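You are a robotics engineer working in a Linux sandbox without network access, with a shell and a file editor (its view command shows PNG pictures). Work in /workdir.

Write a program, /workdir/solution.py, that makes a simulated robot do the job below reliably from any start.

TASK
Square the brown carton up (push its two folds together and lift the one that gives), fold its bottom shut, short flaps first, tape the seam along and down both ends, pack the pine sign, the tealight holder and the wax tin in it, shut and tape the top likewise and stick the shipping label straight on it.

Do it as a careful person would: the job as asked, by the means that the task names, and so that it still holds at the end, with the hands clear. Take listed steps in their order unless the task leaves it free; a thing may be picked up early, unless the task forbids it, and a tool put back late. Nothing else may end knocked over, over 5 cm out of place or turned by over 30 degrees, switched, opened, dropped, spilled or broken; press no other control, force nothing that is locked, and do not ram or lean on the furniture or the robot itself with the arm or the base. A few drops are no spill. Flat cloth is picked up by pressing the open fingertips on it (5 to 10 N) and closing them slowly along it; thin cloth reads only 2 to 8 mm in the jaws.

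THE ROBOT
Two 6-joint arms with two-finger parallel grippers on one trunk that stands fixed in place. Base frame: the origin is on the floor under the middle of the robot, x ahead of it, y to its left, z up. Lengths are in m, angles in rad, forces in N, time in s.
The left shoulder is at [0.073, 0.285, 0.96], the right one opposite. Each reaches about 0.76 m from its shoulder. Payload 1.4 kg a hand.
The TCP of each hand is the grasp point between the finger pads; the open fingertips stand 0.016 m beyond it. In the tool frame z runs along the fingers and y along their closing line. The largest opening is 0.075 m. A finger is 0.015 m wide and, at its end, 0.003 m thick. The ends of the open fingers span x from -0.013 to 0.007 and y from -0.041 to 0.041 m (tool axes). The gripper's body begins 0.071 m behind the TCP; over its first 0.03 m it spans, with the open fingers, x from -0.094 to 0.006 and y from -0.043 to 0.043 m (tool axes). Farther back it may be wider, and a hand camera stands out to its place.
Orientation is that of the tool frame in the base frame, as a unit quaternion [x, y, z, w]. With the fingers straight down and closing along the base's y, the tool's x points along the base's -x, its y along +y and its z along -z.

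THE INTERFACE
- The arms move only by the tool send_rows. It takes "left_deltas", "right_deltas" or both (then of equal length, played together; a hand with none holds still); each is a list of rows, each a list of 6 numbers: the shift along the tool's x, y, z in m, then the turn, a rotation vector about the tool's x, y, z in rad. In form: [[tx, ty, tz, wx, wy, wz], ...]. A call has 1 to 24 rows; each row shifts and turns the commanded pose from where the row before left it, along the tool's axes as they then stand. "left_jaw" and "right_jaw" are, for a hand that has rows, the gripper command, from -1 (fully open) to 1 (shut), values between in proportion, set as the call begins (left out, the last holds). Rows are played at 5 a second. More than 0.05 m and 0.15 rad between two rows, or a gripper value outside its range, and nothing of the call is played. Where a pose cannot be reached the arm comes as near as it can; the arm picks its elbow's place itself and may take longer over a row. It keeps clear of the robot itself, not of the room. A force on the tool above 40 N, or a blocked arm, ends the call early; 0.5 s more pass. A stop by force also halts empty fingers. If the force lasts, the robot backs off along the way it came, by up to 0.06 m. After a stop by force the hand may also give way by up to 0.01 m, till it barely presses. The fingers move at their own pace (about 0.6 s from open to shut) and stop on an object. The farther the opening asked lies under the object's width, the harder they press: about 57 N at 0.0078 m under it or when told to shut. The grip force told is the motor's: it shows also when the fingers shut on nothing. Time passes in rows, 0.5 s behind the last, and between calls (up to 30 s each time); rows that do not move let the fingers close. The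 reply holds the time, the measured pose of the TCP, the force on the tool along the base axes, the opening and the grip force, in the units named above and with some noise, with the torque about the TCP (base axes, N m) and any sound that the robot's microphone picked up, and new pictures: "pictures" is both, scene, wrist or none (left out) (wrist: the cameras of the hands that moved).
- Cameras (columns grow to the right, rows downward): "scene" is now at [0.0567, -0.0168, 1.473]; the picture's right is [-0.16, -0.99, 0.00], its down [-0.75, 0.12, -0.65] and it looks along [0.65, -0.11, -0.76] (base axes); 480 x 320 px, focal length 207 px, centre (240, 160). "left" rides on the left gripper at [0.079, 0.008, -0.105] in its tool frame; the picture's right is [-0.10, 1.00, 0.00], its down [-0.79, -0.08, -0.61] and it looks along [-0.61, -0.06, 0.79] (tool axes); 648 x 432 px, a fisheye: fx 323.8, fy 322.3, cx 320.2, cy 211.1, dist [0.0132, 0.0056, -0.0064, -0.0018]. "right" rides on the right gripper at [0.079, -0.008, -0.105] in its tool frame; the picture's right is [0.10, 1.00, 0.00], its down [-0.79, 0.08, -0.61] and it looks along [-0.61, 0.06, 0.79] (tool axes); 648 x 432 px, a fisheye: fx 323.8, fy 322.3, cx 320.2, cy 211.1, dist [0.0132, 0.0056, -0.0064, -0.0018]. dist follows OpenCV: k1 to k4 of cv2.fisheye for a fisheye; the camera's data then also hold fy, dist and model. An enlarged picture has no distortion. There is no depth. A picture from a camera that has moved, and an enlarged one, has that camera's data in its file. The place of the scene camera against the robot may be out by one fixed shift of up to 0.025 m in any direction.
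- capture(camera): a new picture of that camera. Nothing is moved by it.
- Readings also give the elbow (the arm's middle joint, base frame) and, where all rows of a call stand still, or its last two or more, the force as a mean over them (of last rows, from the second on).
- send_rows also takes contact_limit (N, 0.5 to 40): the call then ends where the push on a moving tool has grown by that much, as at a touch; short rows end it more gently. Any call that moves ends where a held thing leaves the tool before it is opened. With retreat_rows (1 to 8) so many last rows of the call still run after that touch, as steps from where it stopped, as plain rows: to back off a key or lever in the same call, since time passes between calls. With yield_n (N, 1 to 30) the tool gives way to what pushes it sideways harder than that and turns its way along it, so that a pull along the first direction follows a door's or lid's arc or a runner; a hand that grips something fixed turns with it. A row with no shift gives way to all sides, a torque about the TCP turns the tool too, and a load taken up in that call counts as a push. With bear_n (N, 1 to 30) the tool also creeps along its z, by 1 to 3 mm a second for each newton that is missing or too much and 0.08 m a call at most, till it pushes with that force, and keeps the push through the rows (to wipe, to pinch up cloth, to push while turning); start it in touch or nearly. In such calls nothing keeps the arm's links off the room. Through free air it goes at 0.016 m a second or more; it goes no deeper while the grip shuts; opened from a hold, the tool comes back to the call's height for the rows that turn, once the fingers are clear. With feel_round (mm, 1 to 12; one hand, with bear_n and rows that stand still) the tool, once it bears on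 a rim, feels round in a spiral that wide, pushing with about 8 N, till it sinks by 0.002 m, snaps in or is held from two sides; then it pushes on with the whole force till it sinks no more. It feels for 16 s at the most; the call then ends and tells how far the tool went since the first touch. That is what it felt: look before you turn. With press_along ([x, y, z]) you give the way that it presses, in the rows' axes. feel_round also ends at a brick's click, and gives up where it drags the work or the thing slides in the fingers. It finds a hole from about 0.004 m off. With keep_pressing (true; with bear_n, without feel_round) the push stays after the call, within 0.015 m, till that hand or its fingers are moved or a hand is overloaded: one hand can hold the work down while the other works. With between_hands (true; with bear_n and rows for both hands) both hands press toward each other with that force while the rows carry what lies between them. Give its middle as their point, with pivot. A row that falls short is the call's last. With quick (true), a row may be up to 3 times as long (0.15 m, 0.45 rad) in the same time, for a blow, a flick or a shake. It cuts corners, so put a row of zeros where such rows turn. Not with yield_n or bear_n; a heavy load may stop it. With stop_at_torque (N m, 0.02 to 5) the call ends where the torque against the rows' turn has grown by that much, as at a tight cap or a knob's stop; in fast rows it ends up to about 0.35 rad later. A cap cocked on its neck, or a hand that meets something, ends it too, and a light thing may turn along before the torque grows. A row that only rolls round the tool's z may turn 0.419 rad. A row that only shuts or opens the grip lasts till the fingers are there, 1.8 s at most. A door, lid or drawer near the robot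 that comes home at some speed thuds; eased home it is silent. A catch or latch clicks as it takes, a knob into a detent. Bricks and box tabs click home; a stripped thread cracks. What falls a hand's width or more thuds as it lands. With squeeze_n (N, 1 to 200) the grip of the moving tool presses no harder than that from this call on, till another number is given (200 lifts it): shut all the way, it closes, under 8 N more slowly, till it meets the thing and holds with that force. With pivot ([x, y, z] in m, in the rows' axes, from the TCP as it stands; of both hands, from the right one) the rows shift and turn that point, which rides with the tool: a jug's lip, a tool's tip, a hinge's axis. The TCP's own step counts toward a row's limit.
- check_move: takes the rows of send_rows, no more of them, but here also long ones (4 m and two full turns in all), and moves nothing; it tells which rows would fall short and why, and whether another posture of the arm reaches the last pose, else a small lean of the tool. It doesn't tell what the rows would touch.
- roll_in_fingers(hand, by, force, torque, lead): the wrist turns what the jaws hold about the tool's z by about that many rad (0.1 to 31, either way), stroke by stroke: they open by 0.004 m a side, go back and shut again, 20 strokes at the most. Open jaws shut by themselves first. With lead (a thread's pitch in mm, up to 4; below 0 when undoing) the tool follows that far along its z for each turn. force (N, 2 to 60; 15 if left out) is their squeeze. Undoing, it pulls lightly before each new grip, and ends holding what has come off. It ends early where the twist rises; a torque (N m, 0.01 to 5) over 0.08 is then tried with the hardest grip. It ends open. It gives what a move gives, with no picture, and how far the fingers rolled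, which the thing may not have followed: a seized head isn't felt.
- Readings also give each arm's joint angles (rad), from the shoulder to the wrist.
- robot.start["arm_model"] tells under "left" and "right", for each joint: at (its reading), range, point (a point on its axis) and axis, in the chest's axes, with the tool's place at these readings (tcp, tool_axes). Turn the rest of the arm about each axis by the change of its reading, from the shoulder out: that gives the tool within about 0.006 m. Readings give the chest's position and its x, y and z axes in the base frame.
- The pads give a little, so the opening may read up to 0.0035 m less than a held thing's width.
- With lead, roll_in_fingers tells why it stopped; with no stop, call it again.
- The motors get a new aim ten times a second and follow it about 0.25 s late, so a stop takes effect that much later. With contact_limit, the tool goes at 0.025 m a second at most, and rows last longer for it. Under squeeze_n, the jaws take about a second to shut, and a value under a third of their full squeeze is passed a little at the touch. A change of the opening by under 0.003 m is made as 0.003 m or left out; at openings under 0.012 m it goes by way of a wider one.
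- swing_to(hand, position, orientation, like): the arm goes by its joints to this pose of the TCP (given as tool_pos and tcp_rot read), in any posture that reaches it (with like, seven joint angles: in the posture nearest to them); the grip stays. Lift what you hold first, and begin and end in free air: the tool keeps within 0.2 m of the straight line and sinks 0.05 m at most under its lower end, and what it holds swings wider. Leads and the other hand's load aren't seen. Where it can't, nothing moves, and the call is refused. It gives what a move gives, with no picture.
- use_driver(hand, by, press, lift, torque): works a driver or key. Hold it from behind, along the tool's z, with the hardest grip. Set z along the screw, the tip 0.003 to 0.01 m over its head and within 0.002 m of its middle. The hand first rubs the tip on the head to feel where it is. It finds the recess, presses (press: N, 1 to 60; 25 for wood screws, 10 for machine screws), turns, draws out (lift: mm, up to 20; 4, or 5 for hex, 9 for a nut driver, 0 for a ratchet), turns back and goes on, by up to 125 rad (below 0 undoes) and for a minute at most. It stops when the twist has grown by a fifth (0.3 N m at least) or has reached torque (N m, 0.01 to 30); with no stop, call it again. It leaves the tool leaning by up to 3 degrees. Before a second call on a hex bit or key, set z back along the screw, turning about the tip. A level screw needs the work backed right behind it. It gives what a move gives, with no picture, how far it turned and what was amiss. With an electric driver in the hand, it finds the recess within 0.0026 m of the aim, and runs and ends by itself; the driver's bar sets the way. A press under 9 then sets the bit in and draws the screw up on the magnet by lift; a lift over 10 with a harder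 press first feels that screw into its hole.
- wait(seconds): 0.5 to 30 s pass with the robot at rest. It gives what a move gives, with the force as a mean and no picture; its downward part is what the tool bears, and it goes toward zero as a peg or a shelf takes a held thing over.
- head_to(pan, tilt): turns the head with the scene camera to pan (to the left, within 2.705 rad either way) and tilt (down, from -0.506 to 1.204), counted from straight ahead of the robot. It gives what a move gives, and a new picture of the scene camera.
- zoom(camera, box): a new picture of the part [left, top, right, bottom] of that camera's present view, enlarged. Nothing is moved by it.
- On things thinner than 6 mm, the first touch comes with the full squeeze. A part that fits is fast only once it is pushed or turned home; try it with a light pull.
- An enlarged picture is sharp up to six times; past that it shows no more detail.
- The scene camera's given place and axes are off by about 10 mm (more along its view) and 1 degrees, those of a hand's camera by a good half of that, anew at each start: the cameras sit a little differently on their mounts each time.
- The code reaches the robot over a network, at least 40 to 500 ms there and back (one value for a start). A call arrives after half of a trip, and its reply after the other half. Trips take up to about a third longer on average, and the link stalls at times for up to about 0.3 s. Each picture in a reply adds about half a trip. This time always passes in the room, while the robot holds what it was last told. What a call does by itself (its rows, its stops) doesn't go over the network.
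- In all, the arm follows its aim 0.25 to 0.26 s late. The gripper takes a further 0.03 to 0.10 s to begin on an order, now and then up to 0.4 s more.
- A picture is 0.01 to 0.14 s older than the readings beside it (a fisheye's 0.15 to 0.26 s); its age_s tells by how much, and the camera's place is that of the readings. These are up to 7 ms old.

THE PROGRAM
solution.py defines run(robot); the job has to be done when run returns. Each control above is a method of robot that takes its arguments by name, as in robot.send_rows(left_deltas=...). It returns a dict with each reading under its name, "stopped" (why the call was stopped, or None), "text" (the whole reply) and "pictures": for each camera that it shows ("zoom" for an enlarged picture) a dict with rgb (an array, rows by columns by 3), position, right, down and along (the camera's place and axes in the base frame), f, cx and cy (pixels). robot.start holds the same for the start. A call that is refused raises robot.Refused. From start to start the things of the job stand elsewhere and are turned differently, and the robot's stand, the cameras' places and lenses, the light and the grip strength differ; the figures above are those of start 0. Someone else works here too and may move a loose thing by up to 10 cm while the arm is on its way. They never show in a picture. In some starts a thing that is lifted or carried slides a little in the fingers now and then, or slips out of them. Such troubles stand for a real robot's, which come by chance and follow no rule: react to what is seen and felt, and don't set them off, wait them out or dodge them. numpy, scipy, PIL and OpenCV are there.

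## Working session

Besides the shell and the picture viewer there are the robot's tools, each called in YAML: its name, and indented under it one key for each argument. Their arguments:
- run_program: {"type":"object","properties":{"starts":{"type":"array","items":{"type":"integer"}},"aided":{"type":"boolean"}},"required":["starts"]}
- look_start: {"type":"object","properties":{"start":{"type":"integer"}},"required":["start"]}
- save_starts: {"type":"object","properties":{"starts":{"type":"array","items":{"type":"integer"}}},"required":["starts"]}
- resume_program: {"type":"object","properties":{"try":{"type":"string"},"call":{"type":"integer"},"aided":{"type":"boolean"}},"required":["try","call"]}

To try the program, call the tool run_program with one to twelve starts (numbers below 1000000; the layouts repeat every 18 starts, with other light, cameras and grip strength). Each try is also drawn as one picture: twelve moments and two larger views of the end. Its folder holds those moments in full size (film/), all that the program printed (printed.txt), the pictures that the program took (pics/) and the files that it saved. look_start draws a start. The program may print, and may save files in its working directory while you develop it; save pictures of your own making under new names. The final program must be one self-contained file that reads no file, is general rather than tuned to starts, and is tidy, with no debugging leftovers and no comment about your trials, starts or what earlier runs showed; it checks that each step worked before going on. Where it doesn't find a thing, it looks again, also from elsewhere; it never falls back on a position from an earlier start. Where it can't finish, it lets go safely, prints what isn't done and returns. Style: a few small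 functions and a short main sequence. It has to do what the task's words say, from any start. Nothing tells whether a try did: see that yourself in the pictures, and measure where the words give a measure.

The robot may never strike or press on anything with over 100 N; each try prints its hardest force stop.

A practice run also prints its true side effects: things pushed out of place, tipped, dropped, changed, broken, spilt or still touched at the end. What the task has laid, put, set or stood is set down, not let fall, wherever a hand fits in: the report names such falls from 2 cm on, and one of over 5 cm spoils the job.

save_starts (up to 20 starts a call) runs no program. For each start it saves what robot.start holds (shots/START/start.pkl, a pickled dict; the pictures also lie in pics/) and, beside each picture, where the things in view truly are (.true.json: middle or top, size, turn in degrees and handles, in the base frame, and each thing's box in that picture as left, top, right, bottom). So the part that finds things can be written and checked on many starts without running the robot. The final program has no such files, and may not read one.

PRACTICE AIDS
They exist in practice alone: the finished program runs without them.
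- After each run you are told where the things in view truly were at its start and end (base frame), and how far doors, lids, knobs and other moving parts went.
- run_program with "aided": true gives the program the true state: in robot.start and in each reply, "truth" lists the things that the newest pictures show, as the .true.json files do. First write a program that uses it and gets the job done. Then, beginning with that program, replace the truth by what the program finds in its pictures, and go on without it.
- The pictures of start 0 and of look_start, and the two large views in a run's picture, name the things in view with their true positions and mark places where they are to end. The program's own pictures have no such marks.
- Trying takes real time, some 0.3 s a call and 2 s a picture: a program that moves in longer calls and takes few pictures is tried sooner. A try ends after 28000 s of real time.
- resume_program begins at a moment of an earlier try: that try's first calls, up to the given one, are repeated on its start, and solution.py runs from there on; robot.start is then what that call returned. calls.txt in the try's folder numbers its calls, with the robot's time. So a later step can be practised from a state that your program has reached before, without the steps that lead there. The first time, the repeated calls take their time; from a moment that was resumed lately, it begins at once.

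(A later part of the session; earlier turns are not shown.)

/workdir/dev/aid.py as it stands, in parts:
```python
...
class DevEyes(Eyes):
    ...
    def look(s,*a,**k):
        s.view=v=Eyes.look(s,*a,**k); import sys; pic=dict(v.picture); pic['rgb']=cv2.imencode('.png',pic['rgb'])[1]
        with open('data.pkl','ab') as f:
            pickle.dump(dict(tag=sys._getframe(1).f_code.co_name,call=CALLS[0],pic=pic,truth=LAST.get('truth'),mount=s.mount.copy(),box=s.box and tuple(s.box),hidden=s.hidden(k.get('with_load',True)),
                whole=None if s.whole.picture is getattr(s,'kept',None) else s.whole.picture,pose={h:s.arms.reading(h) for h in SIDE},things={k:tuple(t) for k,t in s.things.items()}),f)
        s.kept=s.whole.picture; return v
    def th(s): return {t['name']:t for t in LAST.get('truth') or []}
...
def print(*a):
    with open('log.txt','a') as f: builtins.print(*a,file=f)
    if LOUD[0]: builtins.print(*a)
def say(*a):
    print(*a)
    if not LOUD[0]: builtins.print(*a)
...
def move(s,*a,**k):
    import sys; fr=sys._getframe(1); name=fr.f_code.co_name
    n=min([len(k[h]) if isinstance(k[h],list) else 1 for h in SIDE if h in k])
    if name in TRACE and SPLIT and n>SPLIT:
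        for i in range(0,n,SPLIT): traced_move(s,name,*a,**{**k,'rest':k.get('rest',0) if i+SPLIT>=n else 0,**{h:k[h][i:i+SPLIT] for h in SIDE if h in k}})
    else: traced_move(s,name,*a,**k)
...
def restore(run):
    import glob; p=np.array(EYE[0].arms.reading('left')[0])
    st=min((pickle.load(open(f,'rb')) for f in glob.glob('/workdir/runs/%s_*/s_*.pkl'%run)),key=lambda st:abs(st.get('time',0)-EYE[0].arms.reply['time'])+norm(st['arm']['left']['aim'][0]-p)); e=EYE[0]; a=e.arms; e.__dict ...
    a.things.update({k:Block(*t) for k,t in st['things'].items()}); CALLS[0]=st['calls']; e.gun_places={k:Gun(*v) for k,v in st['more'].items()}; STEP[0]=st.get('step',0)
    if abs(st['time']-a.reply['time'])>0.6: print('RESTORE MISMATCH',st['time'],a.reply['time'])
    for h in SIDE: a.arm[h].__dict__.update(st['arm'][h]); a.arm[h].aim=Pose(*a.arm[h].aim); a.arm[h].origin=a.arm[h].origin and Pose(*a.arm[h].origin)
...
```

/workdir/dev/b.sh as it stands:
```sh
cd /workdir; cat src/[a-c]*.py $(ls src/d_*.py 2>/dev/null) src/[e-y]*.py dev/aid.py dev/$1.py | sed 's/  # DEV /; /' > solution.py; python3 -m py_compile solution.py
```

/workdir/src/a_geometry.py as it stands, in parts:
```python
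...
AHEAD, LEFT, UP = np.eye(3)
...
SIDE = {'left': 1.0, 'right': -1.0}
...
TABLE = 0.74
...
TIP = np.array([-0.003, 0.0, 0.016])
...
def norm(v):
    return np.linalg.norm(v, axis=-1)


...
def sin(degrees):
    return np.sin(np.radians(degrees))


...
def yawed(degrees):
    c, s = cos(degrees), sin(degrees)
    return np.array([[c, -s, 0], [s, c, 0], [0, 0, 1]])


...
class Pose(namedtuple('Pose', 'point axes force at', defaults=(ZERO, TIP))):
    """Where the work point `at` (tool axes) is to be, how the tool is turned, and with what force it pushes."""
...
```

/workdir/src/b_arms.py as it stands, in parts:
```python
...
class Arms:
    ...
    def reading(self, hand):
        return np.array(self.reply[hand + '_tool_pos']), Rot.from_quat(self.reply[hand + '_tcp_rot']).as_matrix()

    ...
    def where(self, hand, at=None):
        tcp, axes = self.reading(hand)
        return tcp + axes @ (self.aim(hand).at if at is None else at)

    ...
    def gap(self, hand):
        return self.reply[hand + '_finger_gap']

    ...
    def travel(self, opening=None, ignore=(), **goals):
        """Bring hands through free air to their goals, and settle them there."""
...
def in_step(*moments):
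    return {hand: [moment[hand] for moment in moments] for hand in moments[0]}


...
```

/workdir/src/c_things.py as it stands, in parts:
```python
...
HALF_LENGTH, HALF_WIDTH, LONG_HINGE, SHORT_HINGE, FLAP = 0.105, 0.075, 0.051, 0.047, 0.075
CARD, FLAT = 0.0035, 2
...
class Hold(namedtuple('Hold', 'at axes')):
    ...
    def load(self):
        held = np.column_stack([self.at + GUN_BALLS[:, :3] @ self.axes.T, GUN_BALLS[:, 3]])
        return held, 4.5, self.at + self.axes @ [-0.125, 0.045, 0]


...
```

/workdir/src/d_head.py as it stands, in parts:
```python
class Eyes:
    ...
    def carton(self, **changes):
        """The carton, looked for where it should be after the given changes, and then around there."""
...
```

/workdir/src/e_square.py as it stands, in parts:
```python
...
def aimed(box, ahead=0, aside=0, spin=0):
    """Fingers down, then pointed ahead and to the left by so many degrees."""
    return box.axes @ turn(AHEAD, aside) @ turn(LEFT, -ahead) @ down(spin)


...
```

```bash
cd /workdir; for s in 1 7 9; do echo "=== $s"; cut -c1-150 runs/129_start$s/log.txt | sed -n 5,22p; done; cat > dev/m3.py <<'E'
def angle(eyes):
    eyes.look(eyes.box.middle,0.19); th=eyes.th()
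    a=[th[n]['now'] for n in ('brown carton left wall','brown carton right wall') if n in th]+[180-th[n]['now'] for n in ('brown carton back wall',) if n in th]
    return round(a[0],1) if a else -1
def trial(arms,eyes,ll,gl,lr,gr,ahead=0,yl=0,yr=0):
    def hands(box,out=0.0,height=0.0,lift=0.0,force=0.0,press=0.0):
        foot=box.foot-0.012*box.across; fixed=foot+HALF_LENGTH*box.along
        way=-np.sqrt(1-(lift/0.36)**2)*box.along+lift/0.36*UP; gives=fixed+0.36*way
        L=Pose(fixed+out*box.along+(floor['left']+height)*UP,yawed(yl)@aimed(box,ahead,-ll),force*way-press*UP,TIP+[0,-gl/2-0.003,0])
        R=Pose(gives-out*box.along+(floor['right']+height)*UP,yawed(yr)@aimed(box,ahead,lr),-force*way-press*UP*(lift==0),TIP+[0,gr/2+0.003,0])
        return dict(left=L,right=R)
    floor=dict(left=(gl+0.006)*sin(ll),right=(gr+0.006)*sin(lr))
    box=eyes.carton(skew=FLAT)._replace(skew=FLAT)
    arms.travel(opening=dict(left=gl,right=gr),**hands(box,0.012,0.025))
    arms.move(step=0.006,rest=1,**hands(box,0.012,-0.006))
    floor={h:arms.where(h)[2]-TABLE for h in SIDE}
    arms.move(step=0.004,rest=1,**in_step(hands(box,0.012,0,0,0,1.5),hands(box,-0.003,0,0,0,1.5),hands(box,-0.003,0,0,5,2)))
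    z=[round(1000*(arms.where(h)[2]-TABLE-floor[h]),1) for h in SIDE]
    arms.move(step=0.005,rest=1,**in_step(hands(box,0,0,0,10,2),hands(box,0,0,0.002,12,2),hands(box,0,0,0.02,12,2)))
    out=[angle(eyes)]
    for F in (16,20,24,27):
        arms.move(rest=2,**hands(box,0,0,0.02,F,2)); out.append(angle(eyes))
        if out[-1]>5: break
    say((ll,gl,lr,gr,ahead,yl,yr),'floor',[round(1000*floor[h],1) for h in SIDE],'z',z,out,'F',arms.reply['right_force'],'gap',arms.gap('right'),'h %.0f'%(1000*(arms.where('right')[2]-TABLE-floor['right'])))
    arms.move(step=0.008,**in_step(hands(box,0,0,0.02,8),hands(box,0,0,0.002,6),hands(box,0,0,0,0),hands(box,0.012,0.003),hands(box,0.012,0.025)))
def main(arms,eyes):
    restore('129')
    for t in [(33,0,40,0.007),(33,0,40,0.004),(33,0,40,0.010),(33,0,40,0.013),(33,0,40,0),(20,0,40,0.007),(45,0,40,0.007)]:
        try: trial(arms,eyes,*t)
        except Trouble as e: say(t,e)
E
sh dev/b.sh m3
```

```text
=== 1
  26 #19 BOX 0 (0.428 0.044) y-0 a2 ?
  26 #23 STEP 1 laying the tape gun aside
  26 #24 > pick_gun
  59 #38 STEP 2 squaring the carton up
  59 #39 > lay_out
  72 #47 BOX 0 (0.394 0.030) y1 a2
  72 #47 > loosen
  89 #59 came 0.0156 rests 0.0069
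 104 #70 came 0.0051 rests -0.0008
 106 #72 BOX 0 (0.383 0.031) y6 a2
 121 #84 came 0.0078 rests -0.0011
 124 #86 BOX 0 (0.374 0.026) y8 a2
 139 #99 came 0.0106 rests -0.0009
Trouble squaring the carton up: the lower layer is not pinned
#100 T square_up>loosen>pin_lower_layer: the lower layer is not pinned
 141 #101 > let_go
 155 #111 BOX 0 (0.367 0.027) y12 a1 ?
 155 #113 > lay_out
=== 7
  25 #23 STEP 1 laying the tape gun aside
  25 #24 > pick_gun
  59 #39 STEP 2 squaring the carton up
  59 #40 > lay_out
  59 #40 > loosen
  76 #51 came 0.0063 rests 0.0022
  76 #52 BOX 0 (0.458 -0.022) y0 a2
  94 #61 > push_folds
 113 #71 BOX 0 (0.448 -0.029) y4 a31 TRUE 0 (0.462 -0.014) y0 a2 OFF -0 -15 Q 0.87 0.11 0.80
 113 #72 BOX 0 (0.450 -0.028) y4 a30 TRUE 0 (0.462 -0.014) y-0 a2 OFF -0 -15
 118 #75 BOX 0 (0.482 -0.090) y1 a52 TRUE 0 (0.459 -0.046) y1 a2 OFF 0 -19 Q 0.87 -0.00 0.79
 118 #76 BOX 0 (0.458 -0.065) y8 a23 TRUE 0 (0.459 -0.046) y1 a2 OFF 0 -19 Q 0.88 0.12 0.86
Trouble squaring the carton up: the carton is not found
#76 T square_up>push_folds>carton>find_carton: the carton is not found
 118 #77 > let_go
 131 #86 BOX 0 (0.444 -0.015) y4 a2 ?
 131 #88 > lay_out
 131 #88 > loosen
=== 9
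  27 #19 BOX 0 (0.378 -0.011) y2 a2 ?
  27 #23 STEP 1 laying the tape gun aside
  27 #24 > pick_gun
  62 #38 STEP 2 squaring the carton up
  62 #39 > lay_out
  78 #47 BOX 0 (0.401 0.036) y1 a7 TRUE 0 (0.404 0.037) y1 a2
  78 #47 > loosen
  78 #48 BOX 0 (0.405 0.035) y1 a2
     #48 REACH left [0.543 0.109 0.77 ] [-0.3  1.4  0.2  1.5 -0.4  1.2] [-0.06]
  83 #50 BOX 0 (0.412 0.033) y-0 a2
     #51 REACH left [0.547 0.106 0.765] [-0.3  1.5  0.2  1.4 -0.4  1.2] [-0.06]
     #52 REACH left [0.552 0.103 0.738] [-0.3  1.5  0.2  1.4 -0.4  1.2] [-0.09]
     #53 REACH left [0.552 0.103 0.738] [-0.3  1.5  0.2  1.4 -0.4  1.2] [-0.09]
     #54 REACH left [0.53  0.055 0.736] [-0.4  1.5  0.2  1.4 -0.4  1.2] [-0.09]
  95 #55 came 0.0226 rests 0.0151
     #55 REACH left [0.529 0.053 0.732] [-0.4  1.5  0.2  1.4 -0.4  1.2] [-0.08]
     #57 REACH left [0.544 0.089 0.76 ] [-0.4  1.5  0.2  1.4 -0.4  1.2] [-0.09]
     #58 REACH left [0.548 0.104 0.738] [-0.3  1.5  0.2  1.4 -0.4  1.2] [-0.06]
```

resume_program:
  try: "129_start1"
  call: 47
  aided: true

```text
start 1: the program ran to its end; ended at 190 s after 77 calls; force stops 1, the hardest at 40 N; side effects: none; picture: runs/130_start1/film.png
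truly, at the start (base frame, m): pine sign middle [0.591, -0.479, 0.764], turned -143.0 degrees; brown carton inside top [0.385, 0.045, 0.818], turned -90.0 degrees; tealight holder middle [0.481, -0.409, 0.775], turned -149.0 degrees; wax tin middle [0.562, -0.354, 0.769], turned -145.0 degrees; shipping label middle [0.505, 0.407, 0.83], turned -90.0 degrees; brown carton left bottom flap middle [0.345, 0.075, 0.748], turned to 0.0 degrees (shut 90.0, open 0.0); brown carton front bottom flap middle [0.341, 0.045, 0.742], turned to 0.0 degrees (shut 90.0, open 0.0); brown carton left wall middle [0.43, 0.075, 0.748], turned to 2.0 degrees (shut 90.0, open 0.0); red tape gun middle [0.434, 0.267, 0.784], turned 0.0 degrees; brown carton left top flap middle [0.515, 0.075, 0.748], turned to 0.0 degrees (shut 90.0, open 0.0); brown carton back bottom flap middle [0.341, -0.105, 0.751], turned to 0.0 degrees (shut 90.0, open 0.0); brown carton front top flap middle [0.519, 0.045, 0.742], turned to 0.0 degrees (shut 90.0, open 0.0); brown carton back wall middle [0.43, -0.105, 0.751], turned to 178.0 degrees (shut 90.0, open 0.0); brown carton right bottom flap middle [0.345, -0.135, 0.744], turned to -0.0 degrees (shut 90.0, open 0.0); black work board middle [0.44, 0.335, 0.747], turned -90.0 degrees; brown carton right wall middle [0.43, -0.135, 0.744], turned to 2.0 degrees (shut 90.0, open 0.0)
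truly, at the end (base frame, m): brown carton middle [0.409, 0.058, 0.742], turned -89.0 degrees; pine sign middle [0.591, -0.479, 0.764], turned -143.0 degrees; brown carton inside top [0.364, 0.057, 0.818], turned -89.0 degrees; tealight holder middle [0.481, -0.409, 0.775], turned -149.0 degrees; wax tin middle [0.562, -0.354, 0.769], turned -145.0 degrees; shipping label middle [0.505, 0.407, 0.83], turned -90.0 degrees; brown carton left wall middle [0.408, 0.088, 0.748], turned to 2.0 degrees (shut 90.0, open 0.0); brown carton right wall middle [0.413, -0.123, 0.744], turned to 2.0 degrees (shut 90.0, open 0.0); brown carton left bottom flap middle [0.324, 0.086, 0.748], turned to 0.0 degrees (shut 90.0, open 0.0); brown carton right bottom flap middle [0.328, -0.124, 0.744], turned to 0.0 degrees (shut 90.0, open 0.0); brown carton back wall middle [0.412, -0.092, 0.751], turned to 178.0 degrees (shut 90.0, open 0.0); brown carton left top flap middle [0.493, 0.09, 0.748], turned to 0.0 degrees (shut 90.0, open 0.0); brown carton front bottom flap middle [0.32, 0.056, 0.742], turned to 0.1 degrees (shut 90.0, open 0.0); brown carton right top flap middle [0.498, -0.121, 0.744], turned to -0.0 degrees (shut 90.0, open 0.0); brown carton back bottom flap middle [0.323, -0.094, 0.751], turned to 0.0 degrees (shut 90.0, open 0.0); black work board middle [0.44, 0.335, 0.747], turned -90.0 degrees
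truly, parts that move: brown carton left bottom flap turns from 90 (shut) to 0 (open) degrees: 0 at the start, 0 to 0 on the way, 0 at the end; brown carton front bottom flap turns from 90 (shut) to 0 (open) degrees: 0 at the start, 0 to 0.1 on the way, 0.1 at the end; brown carton left wall turns from 90 (shut) to 0 (open) degrees: 2 at the start, 2 to 9.8 on the way, 2 at the end; brown carton left top flap turns from 90 (shut) to 0 (open) degrees: 0 at the start, 0 to 0 on the way, 0 at the end; brown carton back bottom flap turns from 90 (shut) to 0 (open) degrees: 0 at the start, 0 to 0 on the way, 0 at the end; brown carton front top flap turns from 90 (shut) to 0 (open) degrees: 0 at the start, 0 to 0.4 on the way, 0.4 at the end; brown carton back wall turns from 90 (shut) to 0 (open) degrees: 178 at the start, 170.2 to 178 on the way, 178 at the end; brown carton right bottom flap turns from 90 (shut) to 0 (open) degrees: -0 at the start, -0 to -0 on the way, 0 at the end
(33, 0, 40, 0.007, 0, 0, 0) floor [np.float64(0.4), np.float64(9.7)] z [np.float64(1.8), np.float64(0.7)] [2.0, 8.1] F [0.2, -12.8, -4.0] gap 0.0052 h 19
(33, 0, 40, 0.004, 0, 0, 0) floor [np.float64(-0.2), np.float64(8.0)] z [np.float64(1.6), np.float64(0.8)] [2.0, 2.0, 2.0, 9.8] F [1.4, -20.6, -3.1] gap 0.0028 h 24
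(33, 0, 40, 0.01) the arm was stopped: stopped in row 10 (left hand): the force on the tool passed its limit at 40 N (the readings are from after the stop); the commanded pose is now the measured one
(33, 0, 40, 0.013, 0, 0, 0) floor [np.float64(0.0), np.float64(13.3)] z [np.float64(2.0), np.float64(4.6)] [2.0, 2.0, 2.0, 2.0, 2.0] F [0.5, -20.3, -4.2] gap 0.0144 h 21
(33, 0, 40, 0, 0, 0, 0) floor [np.float64(0.0), np.float64(4.8)] z [np.float64(0.9), np.float64(3.4)] [2.0, 2.0, 2.0, 2.0, 2.0] F [2.0, -21.5, 0.1] gap 0.0 h 24
(20, 0, 40, 0.007, 0, 0, 0) floor [np.float64(-0.5), np.float64(9.5)] z [np.float64(0.9), np.float64(1.3)] [2.0, 7.8] F [-1.8, -11.9, -1.8] gap 0.0052 h 19
(45, 0, 40, 0.007, 0, 0, 0) floor [np.float64(1.9), np.float64(9.3)] z [np.float64(-0.6), np.float64(0.4)] [2.0, 7.6] F [-1.7, -11.8, -3.3] gap 0.0052 h 19
```

```bash
cd /workdir; cat > dev/m3.py <<'E'
def angle(eyes):
    eyes.look(eyes.box.middle,0.19); th=eyes.th()
    a=[th[n]['now'] for n in ('brown carton left wall','brown carton right wall') if n in th]+[180-th[n]['now'] for n in ('brown carton back wall',) if n in th]
    return round(a[0],1) if a else -1
def trial(arms,eyes,H,ll=30):
    def hands(box,out=0.0,height=0.0,lift=0.0,force=0.0,press=0.0):
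        foot=box.foot-0.012*box.across; fixed=foot+HALF_LENGTH*box.along
        way=-np.sqrt(1-(lift/0.36)**2)*box.along+lift/0.36*UP; gives=fixed+0.36*way
        L=Pose(fixed+out*box.along+(floor['left']+height)*UP,aimed(box,0,-ll),force*way-press*UP,TIP+[0,-0.003,0])
        R=Pose(gives-out*box.along+(floor['right']+height)*UP,aimed(box,0,lr),-force*way-press*UP*(lift==0),TIP+[0,gr/2+0.003,0])
        return dict(left=L,right=R)
    floor=dict(left=0.003,right=H); lr=40; gr=0.006
    box=eyes.carton(skew=FLAT)._replace(skew=FLAT)
    arms.travel(opening=dict(left=0,right=0.008),**hands(box,0.012,0.025))
    gr=arms.gap('right'); lr=np.degrees(np.arcsin(H/(gr+0.006)))
    arms.move(step=0.006,rest=1,**hands(box,0.012,-0.006))
    floor={h:arms.where(h)[2]-TABLE for h in SIDE}
    arms.move(step=0.004,rest=1,**in_step(hands(box,0.012,0,0,0,1.5),hands(box,-0.003,0,0,0,1.5),hands(box,-0.003,0,0,5,2)))
    z=[round(float(1000*(arms.where(h)[2]-TABLE-floor[h])),1) for h in SIDE]
    tilt=[round(float(np.degrees(np.arccos(-arms.reading(h)[1][2,2]))),1) for h in SIDE]
    arms.move(step=0.005,rest=1,**in_step(hands(box,0,0,0,10,2),hands(box,0,0,0.002,12,2),hands(box,0,0,0.02,12,2)))
    out=[angle(eyes)]; d=[norm(arms.where('left')-arms.where('right'))]
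    for F in (15,18,21):
        arms.move(rest=2,**hands(box,0,0,0.02,F,2)); out.append(angle(eyes)); d.append(norm(arms.where('left')-arms.where('right')))
        if out[-1]>5: break
    say(H,ll,'gap',gr,arms.gap('right'),'lean %.0f'%lr,tilt,'z',z,out,np.round(1000*np.array(d),1))
    arms.move(step=0.008,**in_step(hands(box,0,0,0.02,8),hands(box,0,0,0.002,6),hands(box,0,0,0,0),hands(box,0.012,0.003),hands(box,0.012,0.025)))
def main(arms,eyes):
    restore('129')
    for H in (0.0056,0.0063,0.007,0.0077,0.0084,0.0091):
        try: trial(arms,eyes,H)
        except Trouble as e: say(H,e)
E
sh dev/b.sh m3
```

```text
(no output)
```

resume_program:
  try: "129_start7"
  call: 40
  aided: true

```text
start 7: the program ran to its end; ended at 177 s after 79 calls; force stops 0; side effects: tape board was pushed out of place; picture: runs/131_start7/film.png
truly, at the start (base frame, m): pine sign middle [0.495, -0.566, 0.764], turned 175.0 degrees; brown carton inside top [0.409, -0.025, 0.818], turned -86.0 degrees; tealight holder middle [0.461, -0.44, 0.775], turned 169.0 degrees; wax tin middle [0.558, -0.453, 0.769], turned 173.0 degrees; shipping label middle [0.563, 0.333, 0.83], turned -93.0 degrees; brown carton left bottom flap middle [0.367, 0.003, 0.748], turned to 0.0 degrees (shut 90.0, open 0.0); brown carton front bottom flap middle [0.365, -0.028, 0.742], turned to 0.0 degrees (shut 90.0, open 0.0); brown carton left wall middle [0.452, 0.008, 0.748], turned to 2.0 degrees (shut 90.0, open 0.0); red tape gun middle [0.484, 0.197, 0.784], turned -3.0 degrees; brown carton back bottom flap middle [0.375, -0.177, 0.751], turned to 0.0 degrees (shut 90.0, open 0.0); brown carton left top flap middle [0.537, 0.014, 0.748], turned to 0.0 degrees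 (shut 90.0, open 0.0); brown carton front top flap middle [0.543, -0.016, 0.742], turned to 0.0 degrees (shut 90.0, open 0.0); brown carton right bottom flap middle [0.381, -0.207, 0.744], turned to -0.0 degrees (shut 90.0, open 0.0); brown carton back wall middle [0.464, -0.171, 0.751], turned to 178.0 degrees (shut 90.0, open 0.0); black work board middle [0.494, 0.264, 0.747], turned -93.0 degrees; red work board middle [0.504, -0.496, 0.747], turned 173.0 degrees
truly, at the end (base frame, m): pine sign middle [0.495, -0.566, 0.764], turned 175.0 degrees; brown carton inside top [0.41, 0.075, 0.818], turned -94.0 degrees; tealight holder middle [0.461, -0.44, 0.775], turned 169.0 degrees; wax tin middle [0.558, -0.453, 0.769], turned 173.0 degrees; shipping label middle [0.571, 0.38, 0.83], turned -96.0 degrees; brown carton right wall middle [0.441, -0.108, 0.744], turned to 2.0 degrees (shut 90.0, open 0.0); black work board middle [0.499, 0.315, 0.747], turned -96.0 degrees; brown carton back wall middle [0.443, -0.078, 0.751], turned to 178.0 degrees (shut 90.0, open 0.0); brown carton right bottom flap middle [0.356, -0.102, 0.744], turned to 0.1 degrees (shut 90.0, open 0.0); brown carton left wall middle [0.457, 0.101, 0.748], turned to 2.0 degrees (shut 90.0, open 0.0); brown carton back top flap middle [0.532, -0.085, 0.751], turned to 0.0 degrees (shut 90.0, open 0.0); brown carton back bottom flap middle [0.354, -0.071, 0.751], turned to 0.0 degrees (shut 90.0, open 0.0); brown carton left top flap middle [0.541, 0.095, 0.748], turned to 0.0 degrees (shut 90.0, open 0.0); brown carton left bottom flap middle [0.372, 0.108, 0.748], turned to 0.0 degrees (shut 90.0, open 0.0); red tape gun middle [0.404, 0.406, 0.784], turned -83.0 degrees; brown carton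 front top flap middle [0.543, 0.065, 0.742], turned to 0.2 degrees (shut 90.0, open 0.0)
truly, parts that move: brown carton left bottom flap turns from 90 (shut) to 0 (open) degrees: 0 at the start, 0 to 0 on the way, 0 at the end; brown carton front bottom flap turns from 90 (shut) to 0 (open) degrees: 0 at the start, 0 to 0.1 on the way, 0.1 at the end; brown carton left wall turns from 90 (shut) to 0 (open) degrees: 2 at the start, 2 to 3.6 on the way, 2 at the end; brown carton back bottom flap turns from 90 (shut) to 0 (open) degrees: 0 at the start, 0 to 0 on the way, 0 at the end; brown carton left top flap turns from 90 (shut) to 0 (open) degrees: 0 at the start, 0 to 0 on the way, 0 at the end; brown carton front top flap turns from 90 (shut) to 0 (open) degrees: 0 at the start, 0 to 0.3 on the way, 0.2 at the end; brown carton right bottom flap turns from 90 (shut) to 0 (open) degrees: -0 at the start, -0 to 0.1 on the way, 0.1 at the end; brown carton back wall turns from 90 (shut) to 0 (open) degrees: 178 at the start, 176.4 to 178 on the way, 178 at the end
0.0056 30 gap 0.008 0.008 lean 24 [30.8, 25.6] z [0.7, 2.1] [2.0, 2.0, 2.0, 2.0] [265.7 238.9 213.7 189.3]
0.0063 30 gap 0.008 0.0095 lean 27 [30.3, 28.1] z [-1.9, 0.6] [2.0, 2.0, 2.9, 3.1] [334.6 332.1 329.3 326.8]
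0.007 30 gap 0.008 0.0087 lean 30 [30.9, 30.9] z [3.4, 0.6] [2.0, 2.0, 2.8, 3.6] [310.6 296.  282.4 242.7]
0.0077 30 gap 0.008 0.008 lean 33 [33.3, 33.0] z [6.3, 1.8] [2.0, 2.0, 2.0, 2.0] [272.3 252.  228.7 206.2]
0.0084 30 gap 0.008 0.0091 lean 37 [33.0, 36.7] z [5.1, 1.2] [2.0, 2.0, 2.0, 2.0] [319.3 304.9 272.5 259. ]
0.0091 30 gap 0.008 0.008 lean 41 [33.0, 40.6] z [4.8, 1.3] [2.0, 2.0, 2.0, 2.0] [278.9 258.3 236.7 216.5]
```

resume_program:
  try: "129_start9"
  call: 47
  aided: true

```text
start 9: the program ran to its end; ended at 216 s after 79 calls; force stops 0; side effects: tape board was pushed out of place; picture: runs/132_start9/film.png
truly, at the start (base frame, m): pine sign middle [0.41, -0.355, 0.764], turned 16.0 degrees; brown carton inside top [0.332, -0.01, 0.818], turned -88.0 degrees; tealight holder middle [0.489, -0.459, 0.775], turned 10.0 degrees; wax tin middle [0.394, -0.484, 0.769], turned 14.0 degrees; shipping label middle [0.566, 0.392, 0.83], turned -89.0 degrees; brown carton left bottom flap middle [0.29, 0.019, 0.748], turned to 0.0 degrees (shut 90.0, open 0.0); brown carton back bottom flap middle [0.293, -0.161, 0.751], turned to 0.0 degrees (shut 90.0, open 0.0); brown carton back wall middle [0.381, -0.158, 0.751], turned to 178.0 degrees (shut 90.0, open 0.0); brown carton front bottom flap middle [0.288, -0.012, 0.742], turned to 0.0 degrees (shut 90.0, open 0.0); brown carton left wall middle [0.375, 0.022, 0.748], turned to 2.0 degrees (shut 90.0, open 0.0); brown carton back top flap middle [0.47, -0.155, 0.751], turned to 0.0 degrees (shut 90.0, open 0.0); brown carton left top flap middle [0.46, 0.024, 0.748], turned to 0.0 degrees (shut 90.0, open 0.0); brown carton front top flap middle [0.465, -0.006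, 0.742], turned to 0.0 degrees (shut 90.0, open 0.0); red work board middle [0.428, -0.423, 0.747], turned 14.0 degrees; red tape gun middle [0.496, 0.252, 0.784], turned 1.0 degrees; carton leaflet middle [0.68, -0.112, 0.873], turned -88.0 degrees
truly, at the end (base frame, m): pine sign middle [0.41, -0.355, 0.764], turned 16.0 degrees; brown carton inside top [0.34, 0.146, 0.818], turned -97.0 degrees; tealight holder middle [0.489, -0.459, 0.775], turned 10.0 degrees; wax tin middle [0.394, -0.484, 0.769], turned 14.0 degrees; shipping label middle [0.578, 0.436, 0.83], turned -97.0 degrees; brown carton left wall middle [0.388, 0.171, 0.748], turned to 2.0 degrees (shut 90.0, open 0.0); brown carton left bottom flap middle [0.303, 0.181, 0.748], turned to 0.0 degrees (shut 90.0, open 0.0); brown carton right wall middle [0.363, -0.038, 0.744], turned to 2.0 degrees (shut 90.0, open 0.0); brown carton left top flap middle [0.472, 0.161, 0.748], turned to 0.1 degrees (shut 90.0, open 0.0); brown carton front bottom flap middle [0.296, 0.152, 0.742], turned to 0.0 degrees (shut 90.0, open 0.0); brown carton right top flap middle [0.448, -0.047, 0.744], turned to -0.1 degrees (shut 90.0, open 0.0); brown carton front top flap middle [0.472, 0.131, 0.742], turned to 0.0 degrees (shut 90.0, open 0.0); brown carton back wall middle [0.367, -0.008, 0.751], turned to 178.0 degrees (shut 90.0, open 0.0); brown carton right bottom flap middle [0.279, -0.028, 0.744], turned to 0.1 degrees (shut 90.0, open 0.0); red tape gun middle [0.418, 0.433, 0.784], turned -93.0 degrees; brown carton back top flap middle [0.455, -0.018, 0.751], turned to 0.1 degrees (shut 90.0, open 0.0)
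truly, parts that move: brown carton left bottom flap turns from 90 (shut) to 0 (open) degrees: 0 at the start, 0 to 0 on the way, 0 at the end; brown carton back bottom flap turns from 90 (shut) to 0 (open) degrees: 0 at the start, 0 to 0.1 on the way, 0.1 at the end; brown carton back wall turns from 90 (shut) to 0 (open) degrees: 178 at the start, 168.8 to 178 on the way, 178 at the end; brown carton front bottom flap turns from 90 (shut) to 0 (open) degrees: 0 at the start, 0 to 0.1 on the way, 0 at the end; brown carton left wall turns from 90 (shut) to 0 (open) degrees: 2 at the start, 2 to 11.2 on the way, 2 at the end; brown carton back top flap turns from 90 (shut) to 0 (open) degrees: 0 at the start, 0 to 0.1 on the way, 0.1 at the end; brown carton left top flap turns from 90 (shut) to 0 (open) degrees: 0 at the start, 0 to 0.1 on the way, 0.1 at the end; brown carton front top flap turns from 90 (shut) to 0 (open) degrees: 0 at the start, 0 to 0.1 on the way, 0 at the end
0.0056 30 gap 0.0081 0.0081 lean 23 [30.5, 24.8] z [0.9, 2.4] [2.0, 2.0, 2.0, 2.0] [284.1 261.8 240.  218. ]
0.0063 30 gap 0.0081 0.0081 lean 27 [31.9, 27.5] z [-0.7, 2.4] [2.0, 2.0, 2.0, 2.0] [285.4 264.1 243.6 222.1]
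0.007 30 gap 0.0081 0.0072 lean 30 [32.5, 28.6] z [-1.1, 0.3] [2.0, 2.0, 4.6, 11.2] [319.7 306.3 280.3 267.7]
0.0077 30 gap 0.0081 0.0072 lean 33 [31.1, 31.8] z [-2.0, 0.1] [2.0, 2.0, 2.0, 10.3] [321.3 310.4 284.8 273.1]
0.0084 30 gap 0.0081 0.0073 lean 37 [33.5, 35.4] z [-1.1, -0.2] [2.0, 2.0, 2.0, 11.1] [311.5 301.5 277.3 265.9]
0.0091 30 gap 0.0081 0.0074 lean 40 [32.2, 39.4] z [0.5, -0.5] [2.0, 2.0, 2.0, 2.0] [315.2 304.3 293.8 263.8]
```

```bash
cd /workdir; ls runs/132_start9/ runs/132_start9/film | head -40 | tr '\n' ' '; cut -c1-150 runs/132_start9/log.txt | head -30; python3 - <<'E'
import pickle,cv2,numpy as np
f=open('/workdir/runs/132_start9/data.pkl','rb'); ims=[]
try:
    while True:
        d=pickle.load(f); im=cv2.imdecode(d['pic']['rgb'],1)[...,::-1].copy(); cv2.putText(im,str(d['call'])+d['tag'],(4,14),0,0.5,(255,255,0),1); ims.append(im)
except EOFError: pass
print(len(ims)); s=[ims[i] for i in (0,1,4,11,14,19)]
cv2.imwrite('/workdir/pics/a.png',np.vstack([np.hstack(s[:3]),np.hstack(s[3:])]))
E
```

```text
runs/132_start9/: calls.txt data.pkl film film.png log.txt o_0048.jpg o_0061.jpg o_0074.jpg o_0087.jpg o_0100.jpg o_0113.jpg pics printed.txt solution.py  runs/132_start9/film: 00_0s.png 01_17s.png 02_31s.png 03_50s.png 04_75s.png 05_86s.png 06_105s.png 07_121s.png 08_144s.png 09_178s.png 10_201s.png 11_216s.png   78 #48 BOX 0 (0.405 0.036) y1 a2
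0.0056 30 gap 0.0081 0.0081 lean 23 [30.5, 24.8] z [0.9, 2.4] [2.0, 2.0, 2.0, 2.0] [284.1 261.8 240.  218. ]
  98 #61 BOX 0 (0.406 0.057) y0 a2
0.0063 30 gap 0.0081 0.0081 lean 27 [31.9, 27.5] z [-0.7, 2.4] [2.0, 2.0, 2.0, 2.0] [285.4 264.1 243.6 222.1]
 121 #74 BOX 0 (0.408 0.071) y1 a2
0.007 30 gap 0.0081 0.0072 lean 30 [32.5, 28.6] z [-1.1, 0.3] [2.0, 2.0, 4.6, 11.2] [319.7 306.3 280.3 267.7]
 144 #87 BOX 0 (0.400 0.089) y1 a2
0.0077 30 gap 0.0081 0.0072 lean 33 [31.1, 31.8] z [-2.0, 0.1] [2.0, 2.0, 2.0, 10.3] [321.3 310.4 284.8 273.1]
 167 #100 BOX 0 (0.395 0.105) y-1 a2
0.0084 30 gap 0.0081 0.0073 lean 37 [33.5, 35.4] z [-1.1, -0.2] [2.0, 2.0, 2.0, 11.1] [311.5 301.5 277.3 265.9]
 190 #113 BOX 0 (0.393 0.118) y-2 a2
0.0091 30 gap 0.0081 0.0074 lean 40 [32.2, 39.4] z [0.5, -0.5] [2.0, 2.0, 2.0, 2.0] [315.2 304.3 293.8 263.8]
30
```

View /workdir/pics/a.png

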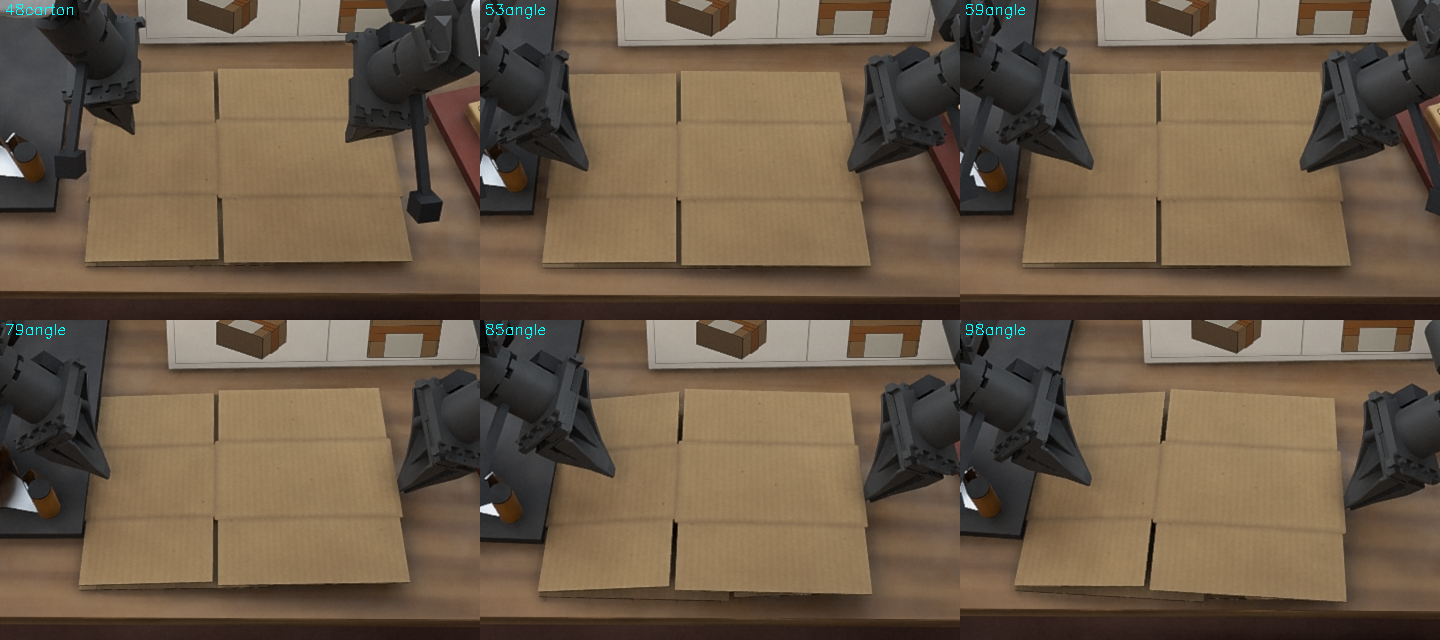

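```bash
cd /workdir; cat dev/lo.py; grep -n "table_edge\|board_gaps\|approach(" src/*.py | cut -c1-140; cat src/i_pack.py src/j_label.py
```

```text
exec(open('/workdir/dev/off.py').read())
import json,types
def layout(i):
    st=pickle.load(open(f'/workdir/shots/{i}/start.pkl','rb')); arms=Arms(types.SimpleNamespace(start=st)); e=Eyes(None,arms)
    try:
        d=pickle.load(open(f'/workdir/dev/lay{i}.pkl','rb'))
    except FileNotFoundError:
        th={}
        for c in ('scene','left','right'):
            for t in json.load(open(f'/workdir/shots/{i}/pics/000_{c}.true.json'))['things']: th.setdefault(t['name'],t)
        v=View(st['pictures']['scene'],np.zeros(6),None,e.hidden()); t=th['brown carton inside']; yaw=t['yaw']+90; c=on_table(np.array(t['top'])+0.045*yawed(yaw)[:,0]); box=Carton(c,yaw,0,2)
        T=arms.things
        def seen(name,size,col,near,swing,add):
            if name in th: return {'centre':th[name]['centre'],'yaw':th[name]['yaw']}
            x=fit(v,slab(size,TABLE),col,[*v.peak(col,BOARD,0.22,near,(0.28,0.32))[:2],0],0.08,swing); print('(seen',name,x.round(2),')'); return {'centre':x,'yaw':x[2]-add}
        b=seen('black work board',BLACK_BOARD,'black',(0.5,0.38),30,90); r=seen('red work board',RED_BOARD,'maroon',(0.45,-0.4),90,0)
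        T['black board']=board=standing([*b['centre'][:2],b['yaw']+90],BLACK_BOARD,TABLE); T['red board']=standing([*r['centre'][:2],r['yaw']],RED_BOARD,TABLE)
        T['feeder']=Block(board.middle + board.axes @ [0.083, 0.072, 0.045], board.axes, np.array([0.069, 0.06, 0.0375]))
        T['leaflet']=leaflet(fit(v, leaflet_shape, 'grey', [box.middle[0] + 0.2, box.middle[1], 0], 0.13, 5))
        stand=gun_stand(arms); T['gun']=stand.block()
        d=dict(things={k:tuple(t) for k,t in T.items()},edge=table_edge(v,box.middle),box=tuple(box),stand=tuple(stand),th=th); pickle.dump(d,open(f'/workdir/dev/lay{i}.pkl','wb'))
    arms.things.update({k:Block(*t) for k,t in d['things'].items()}); e.table_edge=d['edge']; e.box=Carton(*d['box']); e.site=choose_site(arms,e.box); e.stand=Gun(*d['stand']); e.th=d['th']
    return arms,e
def why(arms,hand,poses,ignore=('carton',),opening=0):
    q,m=joints(hand,poses); b=balls(hand,q,opening,arms.arm[hand].held); lim=np.minimum(q-LOW,HIGH-q).min(0)
    out={'J%d'%(lim.argmin()+1):lim.min()/6,'reach':m.min()/6+1e-6,'table':(b[...,2]-TABLE-b[...,3]).min(),'plate':(PLATE.gap(b[...,:3])-b[...,3]).min(),'self':apart(b[...,:2,:],b[...,11:,:]).min()}
    out.update({n:(t.gap(b[...,:3])-b[...,3]).min() for n,t in arms.things.items() if n not in ignore}); k=min(out,key=out.get); return '%s %.0f'%(k[:5],1000*out[k])
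src/d_find.py:155:def table_edge(view, middle):
src/d_head.py:6:        self.mount, self.whole, self.site, self.table_edge = np.zeros(6), None, None, None
src/d_head.py:40:        self.table_edge = table_edge(self.whole, middle)
src/e_square.py:9:def approach(arms, look, poses, **how):
src/e_square.py:21:def board_gaps(arms, box):
src/e_square.py:39:        on_top = pin(box, style, -0.014, 0).point[0] - eyes.table_edge
src/e_square.py:51:        return pin_style(arms, eyes, at(x, 0.02))[1] + min(board_gaps(arms, at(x, 0.02))[2], 0.03) - 0.02 * abs(x - 0.39)
src/e_square.py:53:    x, = best(merit, max(0.315, eyes.table_edge + 0.1) + np.arange(0, 0.13, 0.01))
src/e_square.py:54:    return at(x, *best(lambda y: min(*board_gaps(arms, at(x, y))[:2], 0.03) - 0.05 * abs(y - 0.03), np.arange(-0.1, 0.2, 
src/e_square.py:68:        if (norm(box.foot - goal.foot) < 0.03 and abs(box.yaw) < 5 and min(board_gaps(arms, box)) > min(board_gaps(arms, 
src/e_square.py:71:        box = approach(arms, eyes.carton, lambda box: hands(box, 0.035), opening=0)
src/e_square.py:117:    approach(arms, eyes.carton, lambda box: dict(left=pin(box, style, -0.015, 0.03), right=finger(box, 0, 0.02, 0.035)),
src/e_square.py:150:    box = approach(arms, eyes.carton, lambda box: hands(box, box.skew, 0, 0, 0.014, 0.035), opening=0)
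src/e_square.py:178:    box = approach(arms, eyes.carton, lambda box: dict(left=stop(box, 0.02, 0.02), right=finger(box, box.skew, 0.03)), o
src/f_turn.py:38:        box = approach(arms, eyes.carton, lambda box: hands(box, 0.045), opening=0.075)
src/f_turn.py:79:        black, red, leaflet = board_gaps(arms, at(*place))
src/f_turn.py:92:    box = approach(arms, eyes.carton, lambda box: dict(left=pinch(box, 0, 0.008).back(0.06)), opening=0.065)
src/f_turn.py:123:    box = approach(arms, eyes.carton, lambda box: hands(box, 0, 0, 0.045), opening=0.075)
src/f_turn.py:157:        black, red, leaflet = np.min([board_gaps(arms, Carton(on_table([x, y]), yaw, UPRIGHT)) for yaw in (0, TAPING_YAW)]
src/g_flaps.py:29:    box = approach(arms, eyes.carton, lambda box: hands(box, None, 0.055), opening=0.05)
src/g_flaps.py:58:        box = approach(arms, eyes.carton, lambda box: hands(box, start, 0, 0.025), opening=0.06)
src/g_flaps.py:86:    held = box = approach(arms, eyes.carton, lambda box: dict(right=pinch(box, box.flaps[FAR], lift=0.045)), opening=0.05)
src/h_tape.py:9:    gun = approach(arms, eyes.gun, lambda gun: dict(left=hold.pose(gun).back(0.07)), opening=0.06)
src/i_pack.py:14:    return at(*best(lambda y: min(board_gaps(arms, at(y))[1], 0.03) - 0.2 * abs(y + 0.08), np.arange(-0.08, 0.04, 0.01))).f
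src/i_pack.py:33:    good = approach(arms, lambda: eyes.good(name), lambda good: dict(right=best_grasp(good).back(0.06)), opening=0.075)
src/i_pack.py:55:    box = approach(arms, eyes.carton, lambda box: dict(right=above_carton(box)))
src/j_label.py:39:    label = approach(arms, eyes.label, lambda label: dict(left=pinch(label).back(0.05)), opening=0.04)
src/j_label.py:50:    held = box = approach(arms, eyes.carton, lambda box: dict(left=laying(box, side, 42, 0.04)))
# ---------------------------------------------------------------- packing

Stowage = namedtuple('Stowage', 'grip spins across tilt level')
STOWAGE = {'pine sign': Stowage(0.005, (0, 180), 0.032, 16, 0.008),
           'tealight holder': Stowage(0.02, (0, 90, 180, 270), -0.03, -15, 0.006),
           'wax tin': Stowage(0.009, range(0, 360, 15), 0.032, 14, 0.027)}


def packing_place(arms, eyes):
    """As near to the right shoulder as the goods' board allows."""
    def at(y):
        return Carton(on_table([eyes.site[0], y]), 0, UPRIGHT)

    return at(*best(lambda y: min(board_gaps(arms, at(y))[1], 0.03) - 0.2 * abs(y + 0.08), np.arange(-0.08, 0.04, 0.01))).foot


def pick_good(arms, eyes, name):
    """Take it by its sides, from above."""
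    def grasp(good, spin, ahead, aside):
        axes = good.axes @ yawed(spin) @ turn(LEFT, -ahead) @ turn(AHEAD, aside) @ down()
        return Pose(good.middle + (STOWAGE[name].grip + 0.03 * sin(abs(aside)) - good.half[2]) * UP, axes)

    def merit(good, spin, ahead, aside):
        pose = grasp(good, spin, ahead, aside)
        tips = pose.point + np.outer([-0.04, 0.04], pose.axes[:, 1])
        beside = min([0.015] + [arms.things[other].gap(tips).min() for other in GOODS if other in arms.things and other != name])
        return min(0.01, joints('right', [pose, pose.back(0.06)])[1].min() / 6) + beside / 3 - 0.0002 * abs(ahead) - 0.0001 * abs(aside)

    def best_grasp(good):
        return grasp(good, *best(lambda *style: merit(good, *style), STOWAGE[name].spins, (0, -7, 7, -14, 14), (0, -7, 7, -14, 14, -21, 21)))

    arms.arm['right'].take()
    good = approach(arms, lambda: eyes.good(name), lambda good: dict(right=best_grasp(good).back(0.06)), opening=0.075)
    pose, (length, width, height) = best_grasp(good), GOODS[name]
    arms.move(step=0.01, rest=1, right=pose)
    expect(arms.lag('right')[2] > -0.009, f'the fingers have come down on the {name}')
    arms.grip(right=0)
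    expect(abs(arms.gap('right') - width) < 0.007, f'the {name} is not between the fingers')
    arms.arm['right'].take([(x, 0, 0.006, 0.028) for x in np.linspace(-0.5, 0.5, 3) * (length - width)], 0.6, ZERO, pose)
    arms.things.pop(name)
    arms.move(step=0.015, right=pose.back(0.05))


def stow_good(arms, eyes, name):
    """Lower it through the carton's middle, where alone the hand has room, and lean the hand to set it down at one side."""
    def inside(box, k, height, aside=0):
        lowest = plan.level + plan.grip + 0.026 * sin(abs(k * plan.tilt))
        axes = box.axes @ turn(AHEAD, aside) @ turn(LEFT, -k * plan.tilt) @ down(90)
        return Pose(box.foot + k * plan.across * box.across + (lowest + height) * UP, axes)

    def above_carton(box):
        return inside(box, 0, 0.205 - plan.level, *best(lambda aside: min(0.15, joints('right', [inside(box, 0, 0.2, aside)])[1][0]), (0, 4, 8, 12)))

    plan, width = STOWAGE[name], GOODS[name][1]
    box = approach(arms, eyes.carton, lambda box: dict(right=above_carton(box)))
    arms.move(step=0.012, rest=1, right=inside(box, 0, 0.125 - plan.level))
    arms.trim('right', AHEAD, LEFT)
    arms.move(step=0.01, rest=1, right=[inside(box, 0.2, 0.07 - plan.level), inside(box, 1, 0.012)])
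    arms.trim('right', AHEAD, LEFT)
    arms.move(step=0.005, rest=2, right=inside(box, 1, -0.006))
    expect(arms.lag('right')[2] > -0.022 and abs(arms.gap('right') - width) < 0.007, f'the {name} does not get to the bottom')
    arms.arm['right'].take()
    arms.grip(right=width + 0.009)
    arms.move(step=0.012, right=[inside(box, 1, 0).back(0.035), inside(box, 0.2, 0.09 - plan.level), inside(box, 0, 0.125 - plan.level), above_carton(box)])



def open_up(arms, eyes):
    """Bring the carton near the goods and splay its short flaps, to make room for the hand."""
    ease_short_flaps(arms, eyes, packing_place(arms, eyes), (-70, -25))
    arms.park()
    for name in GOODS:
        eyes.good(name)


def pack(arms, eyes, name):
    pick_good(arms, eyes, name)
    stow_good(arms, eyes, name)
    arms.park('right')


# ---------------------------------------------------------------- the label

BITE = 0.021


def label_pinch(point, way, pitch):
    """The jaws one above the other at the label's end; way is level and runs along the label."""
    return Pose(point, frame(cos(pitch) * way - sin(pitch) * UP, np.cross(way, UP)))


def label_place(box, side):
    """On one of the long flaps, beside the seam."""
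    return box.top + 0.03 * side * box.across


def laying(box, side, angle, lift=0.0):
    """The left hand, with the label's free end at its place and the label rising from there by angle."""
    end = label_place(box, side) - LABEL[0] / 2 * box.along
    return label_pinch(end + (LABEL[0] - BITE) * (cos(angle) * box.along + sin(angle) * UP) + lift * UP, -box.along, 35)


def laying_side(arms, box):
    """The flap on which the left hand can lay the label, and the room that it has there."""
    def room(side):
        return min(0.015, arms.room(['carton'], 0.012, left=[laying(box, side, *how) for how in ((42, 0.035), (25, 0), (8, 0))]))

    side, = best(room, (-1, 1))
    return side, room(side)


def peel_label(arms, eyes):
    """Pinch the end that hangs over the feeder, and peel the label off backward and up."""
    def pinch(label, ahead=0.0, up=0.0):
        return label_pinch(label.middle + label.axes @ [0.01 + ahead - LABEL[0] / 2, 0, up], label.axes[:, 0], pitch)

    pitch = np.interp(eyes.label().middle[0], [0.41, 0.48], [48, 36])
    label = approach(arms, eyes.label, lambda label: dict(left=pinch(label).back(0.05)), opening=0.04)
    arms.reach(left=pinch(label).back(0.03))
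    arms.move(step=0.008, rest=1, left=pinch(label))
    arms.move(step=0.006, rest=3, opening=0, left=pinch(label, 0.008, 0.012))
    arms.move(step=0.008, left=pinch(label, -0.02, 0.04))
    arms.move(step=0.015, left=pinch(label, -0.04, 0.15))
    arms.arm['left'].take([(k * 0.025, -0.025, 0.07, 0.035) for k in (-1, 1)])


def lay_label(arms, eyes, side):
    """Line the hanging label up with the carton, touch down with its free end and lay it down from there."""
    held = box = approach(arms, eyes.carton, lambda box: dict(left=laying(box, side, 42, 0.04)))
    for _ in range(4):
        arms.move(step=0.01, rest=3, left=laying(held, side, 42, 0.025))
        end, yaw = eyes.held_label(*arms.reading('left'))
        off, askew = label_place(box, side) - LABEL[0] / 2 * box.along - end, wrap(box.yaw - 90 - yaw)  # DEV log(arms, 'off %s askew %.1f' % (off, askew))
        if norm(off[:2]) < 0.006 and abs(askew) < 1.5:
            break
        turned = held._replace(yaw=held.yaw + askew)
        held = turned._replace(foot=held.foot + (off + laying(held, side, 90).point - laying(turned, side, 90).point) * [1, 1, 0])
    arms.arm['left'].take()
    arms.move(step=0.006, rest=1, left=laying(held, side, 42, 0.022 + off[2]))
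    held = held._replace(foot=held.foot + box.along * (box.along @ (box.foot - held.foot)))
    arms.move(step=0.006, rest=2, left=[laying(held, side, angle) for angle in (30, 18, 8)])


def rub_label(arms, eyes, side):
    """Hold the label down while the left hand lets go, and stroke it on. The fingers are drawn, which does not drag the carton."""
    def finger(along, force=0.0, height=0.0):
        return on_seam('right', box, along, 0.03 * side, force, height)

    box, pinch = eyes.box, arms.aim('left')
    arms.travel(right=finger(-0.035, 0, 0.025), opening=0)
    arms.move(step=0.008, rest=1, right=[finger(-0.035), finger(-0.035, 8)])
    arms.grip(left=0.012)
    arms.move(step=0.006, left=[pinch.moved(0.03 * box.along + 0.003 * UP), pinch.moved(0.06 * box.along + 0.03 * UP)])
    arms.park('left')
    for opening in (0, 0.048, 0.024):
        arms.move(step=0.012, opening=opening, right=[finger(-0.04), finger(-0.04, 0, 0.02)])
        box = eyes.carton()
        arms.reach(right=finger(0.05, 0, 0.014))
        arms.move(step=0.008, rest=1, right=[finger(0.05), finger(0.05, 8)])
        arms.move(step=0.01, rest=1, right=finger(-0.058, 8))
    arms.withdraw('right')


def stick_label(arms, eyes):
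    if laying_side(arms, eyes.carton())[1] < 0.012:
        slide(arms, eyes, eyes.site, -8, 0.025, 6)
        arms.park()
    side = laying_side(arms, eyes.box)[0]
    peel_label(arms, eyes)
    lay_label(arms, eyes, side)
    rub_label(arms, eyes, side)
    arms.park()
    expect(abs(eyes.stuck_label(label_place(eyes.carton(), side))) < 8, 'the label is not straight')
```

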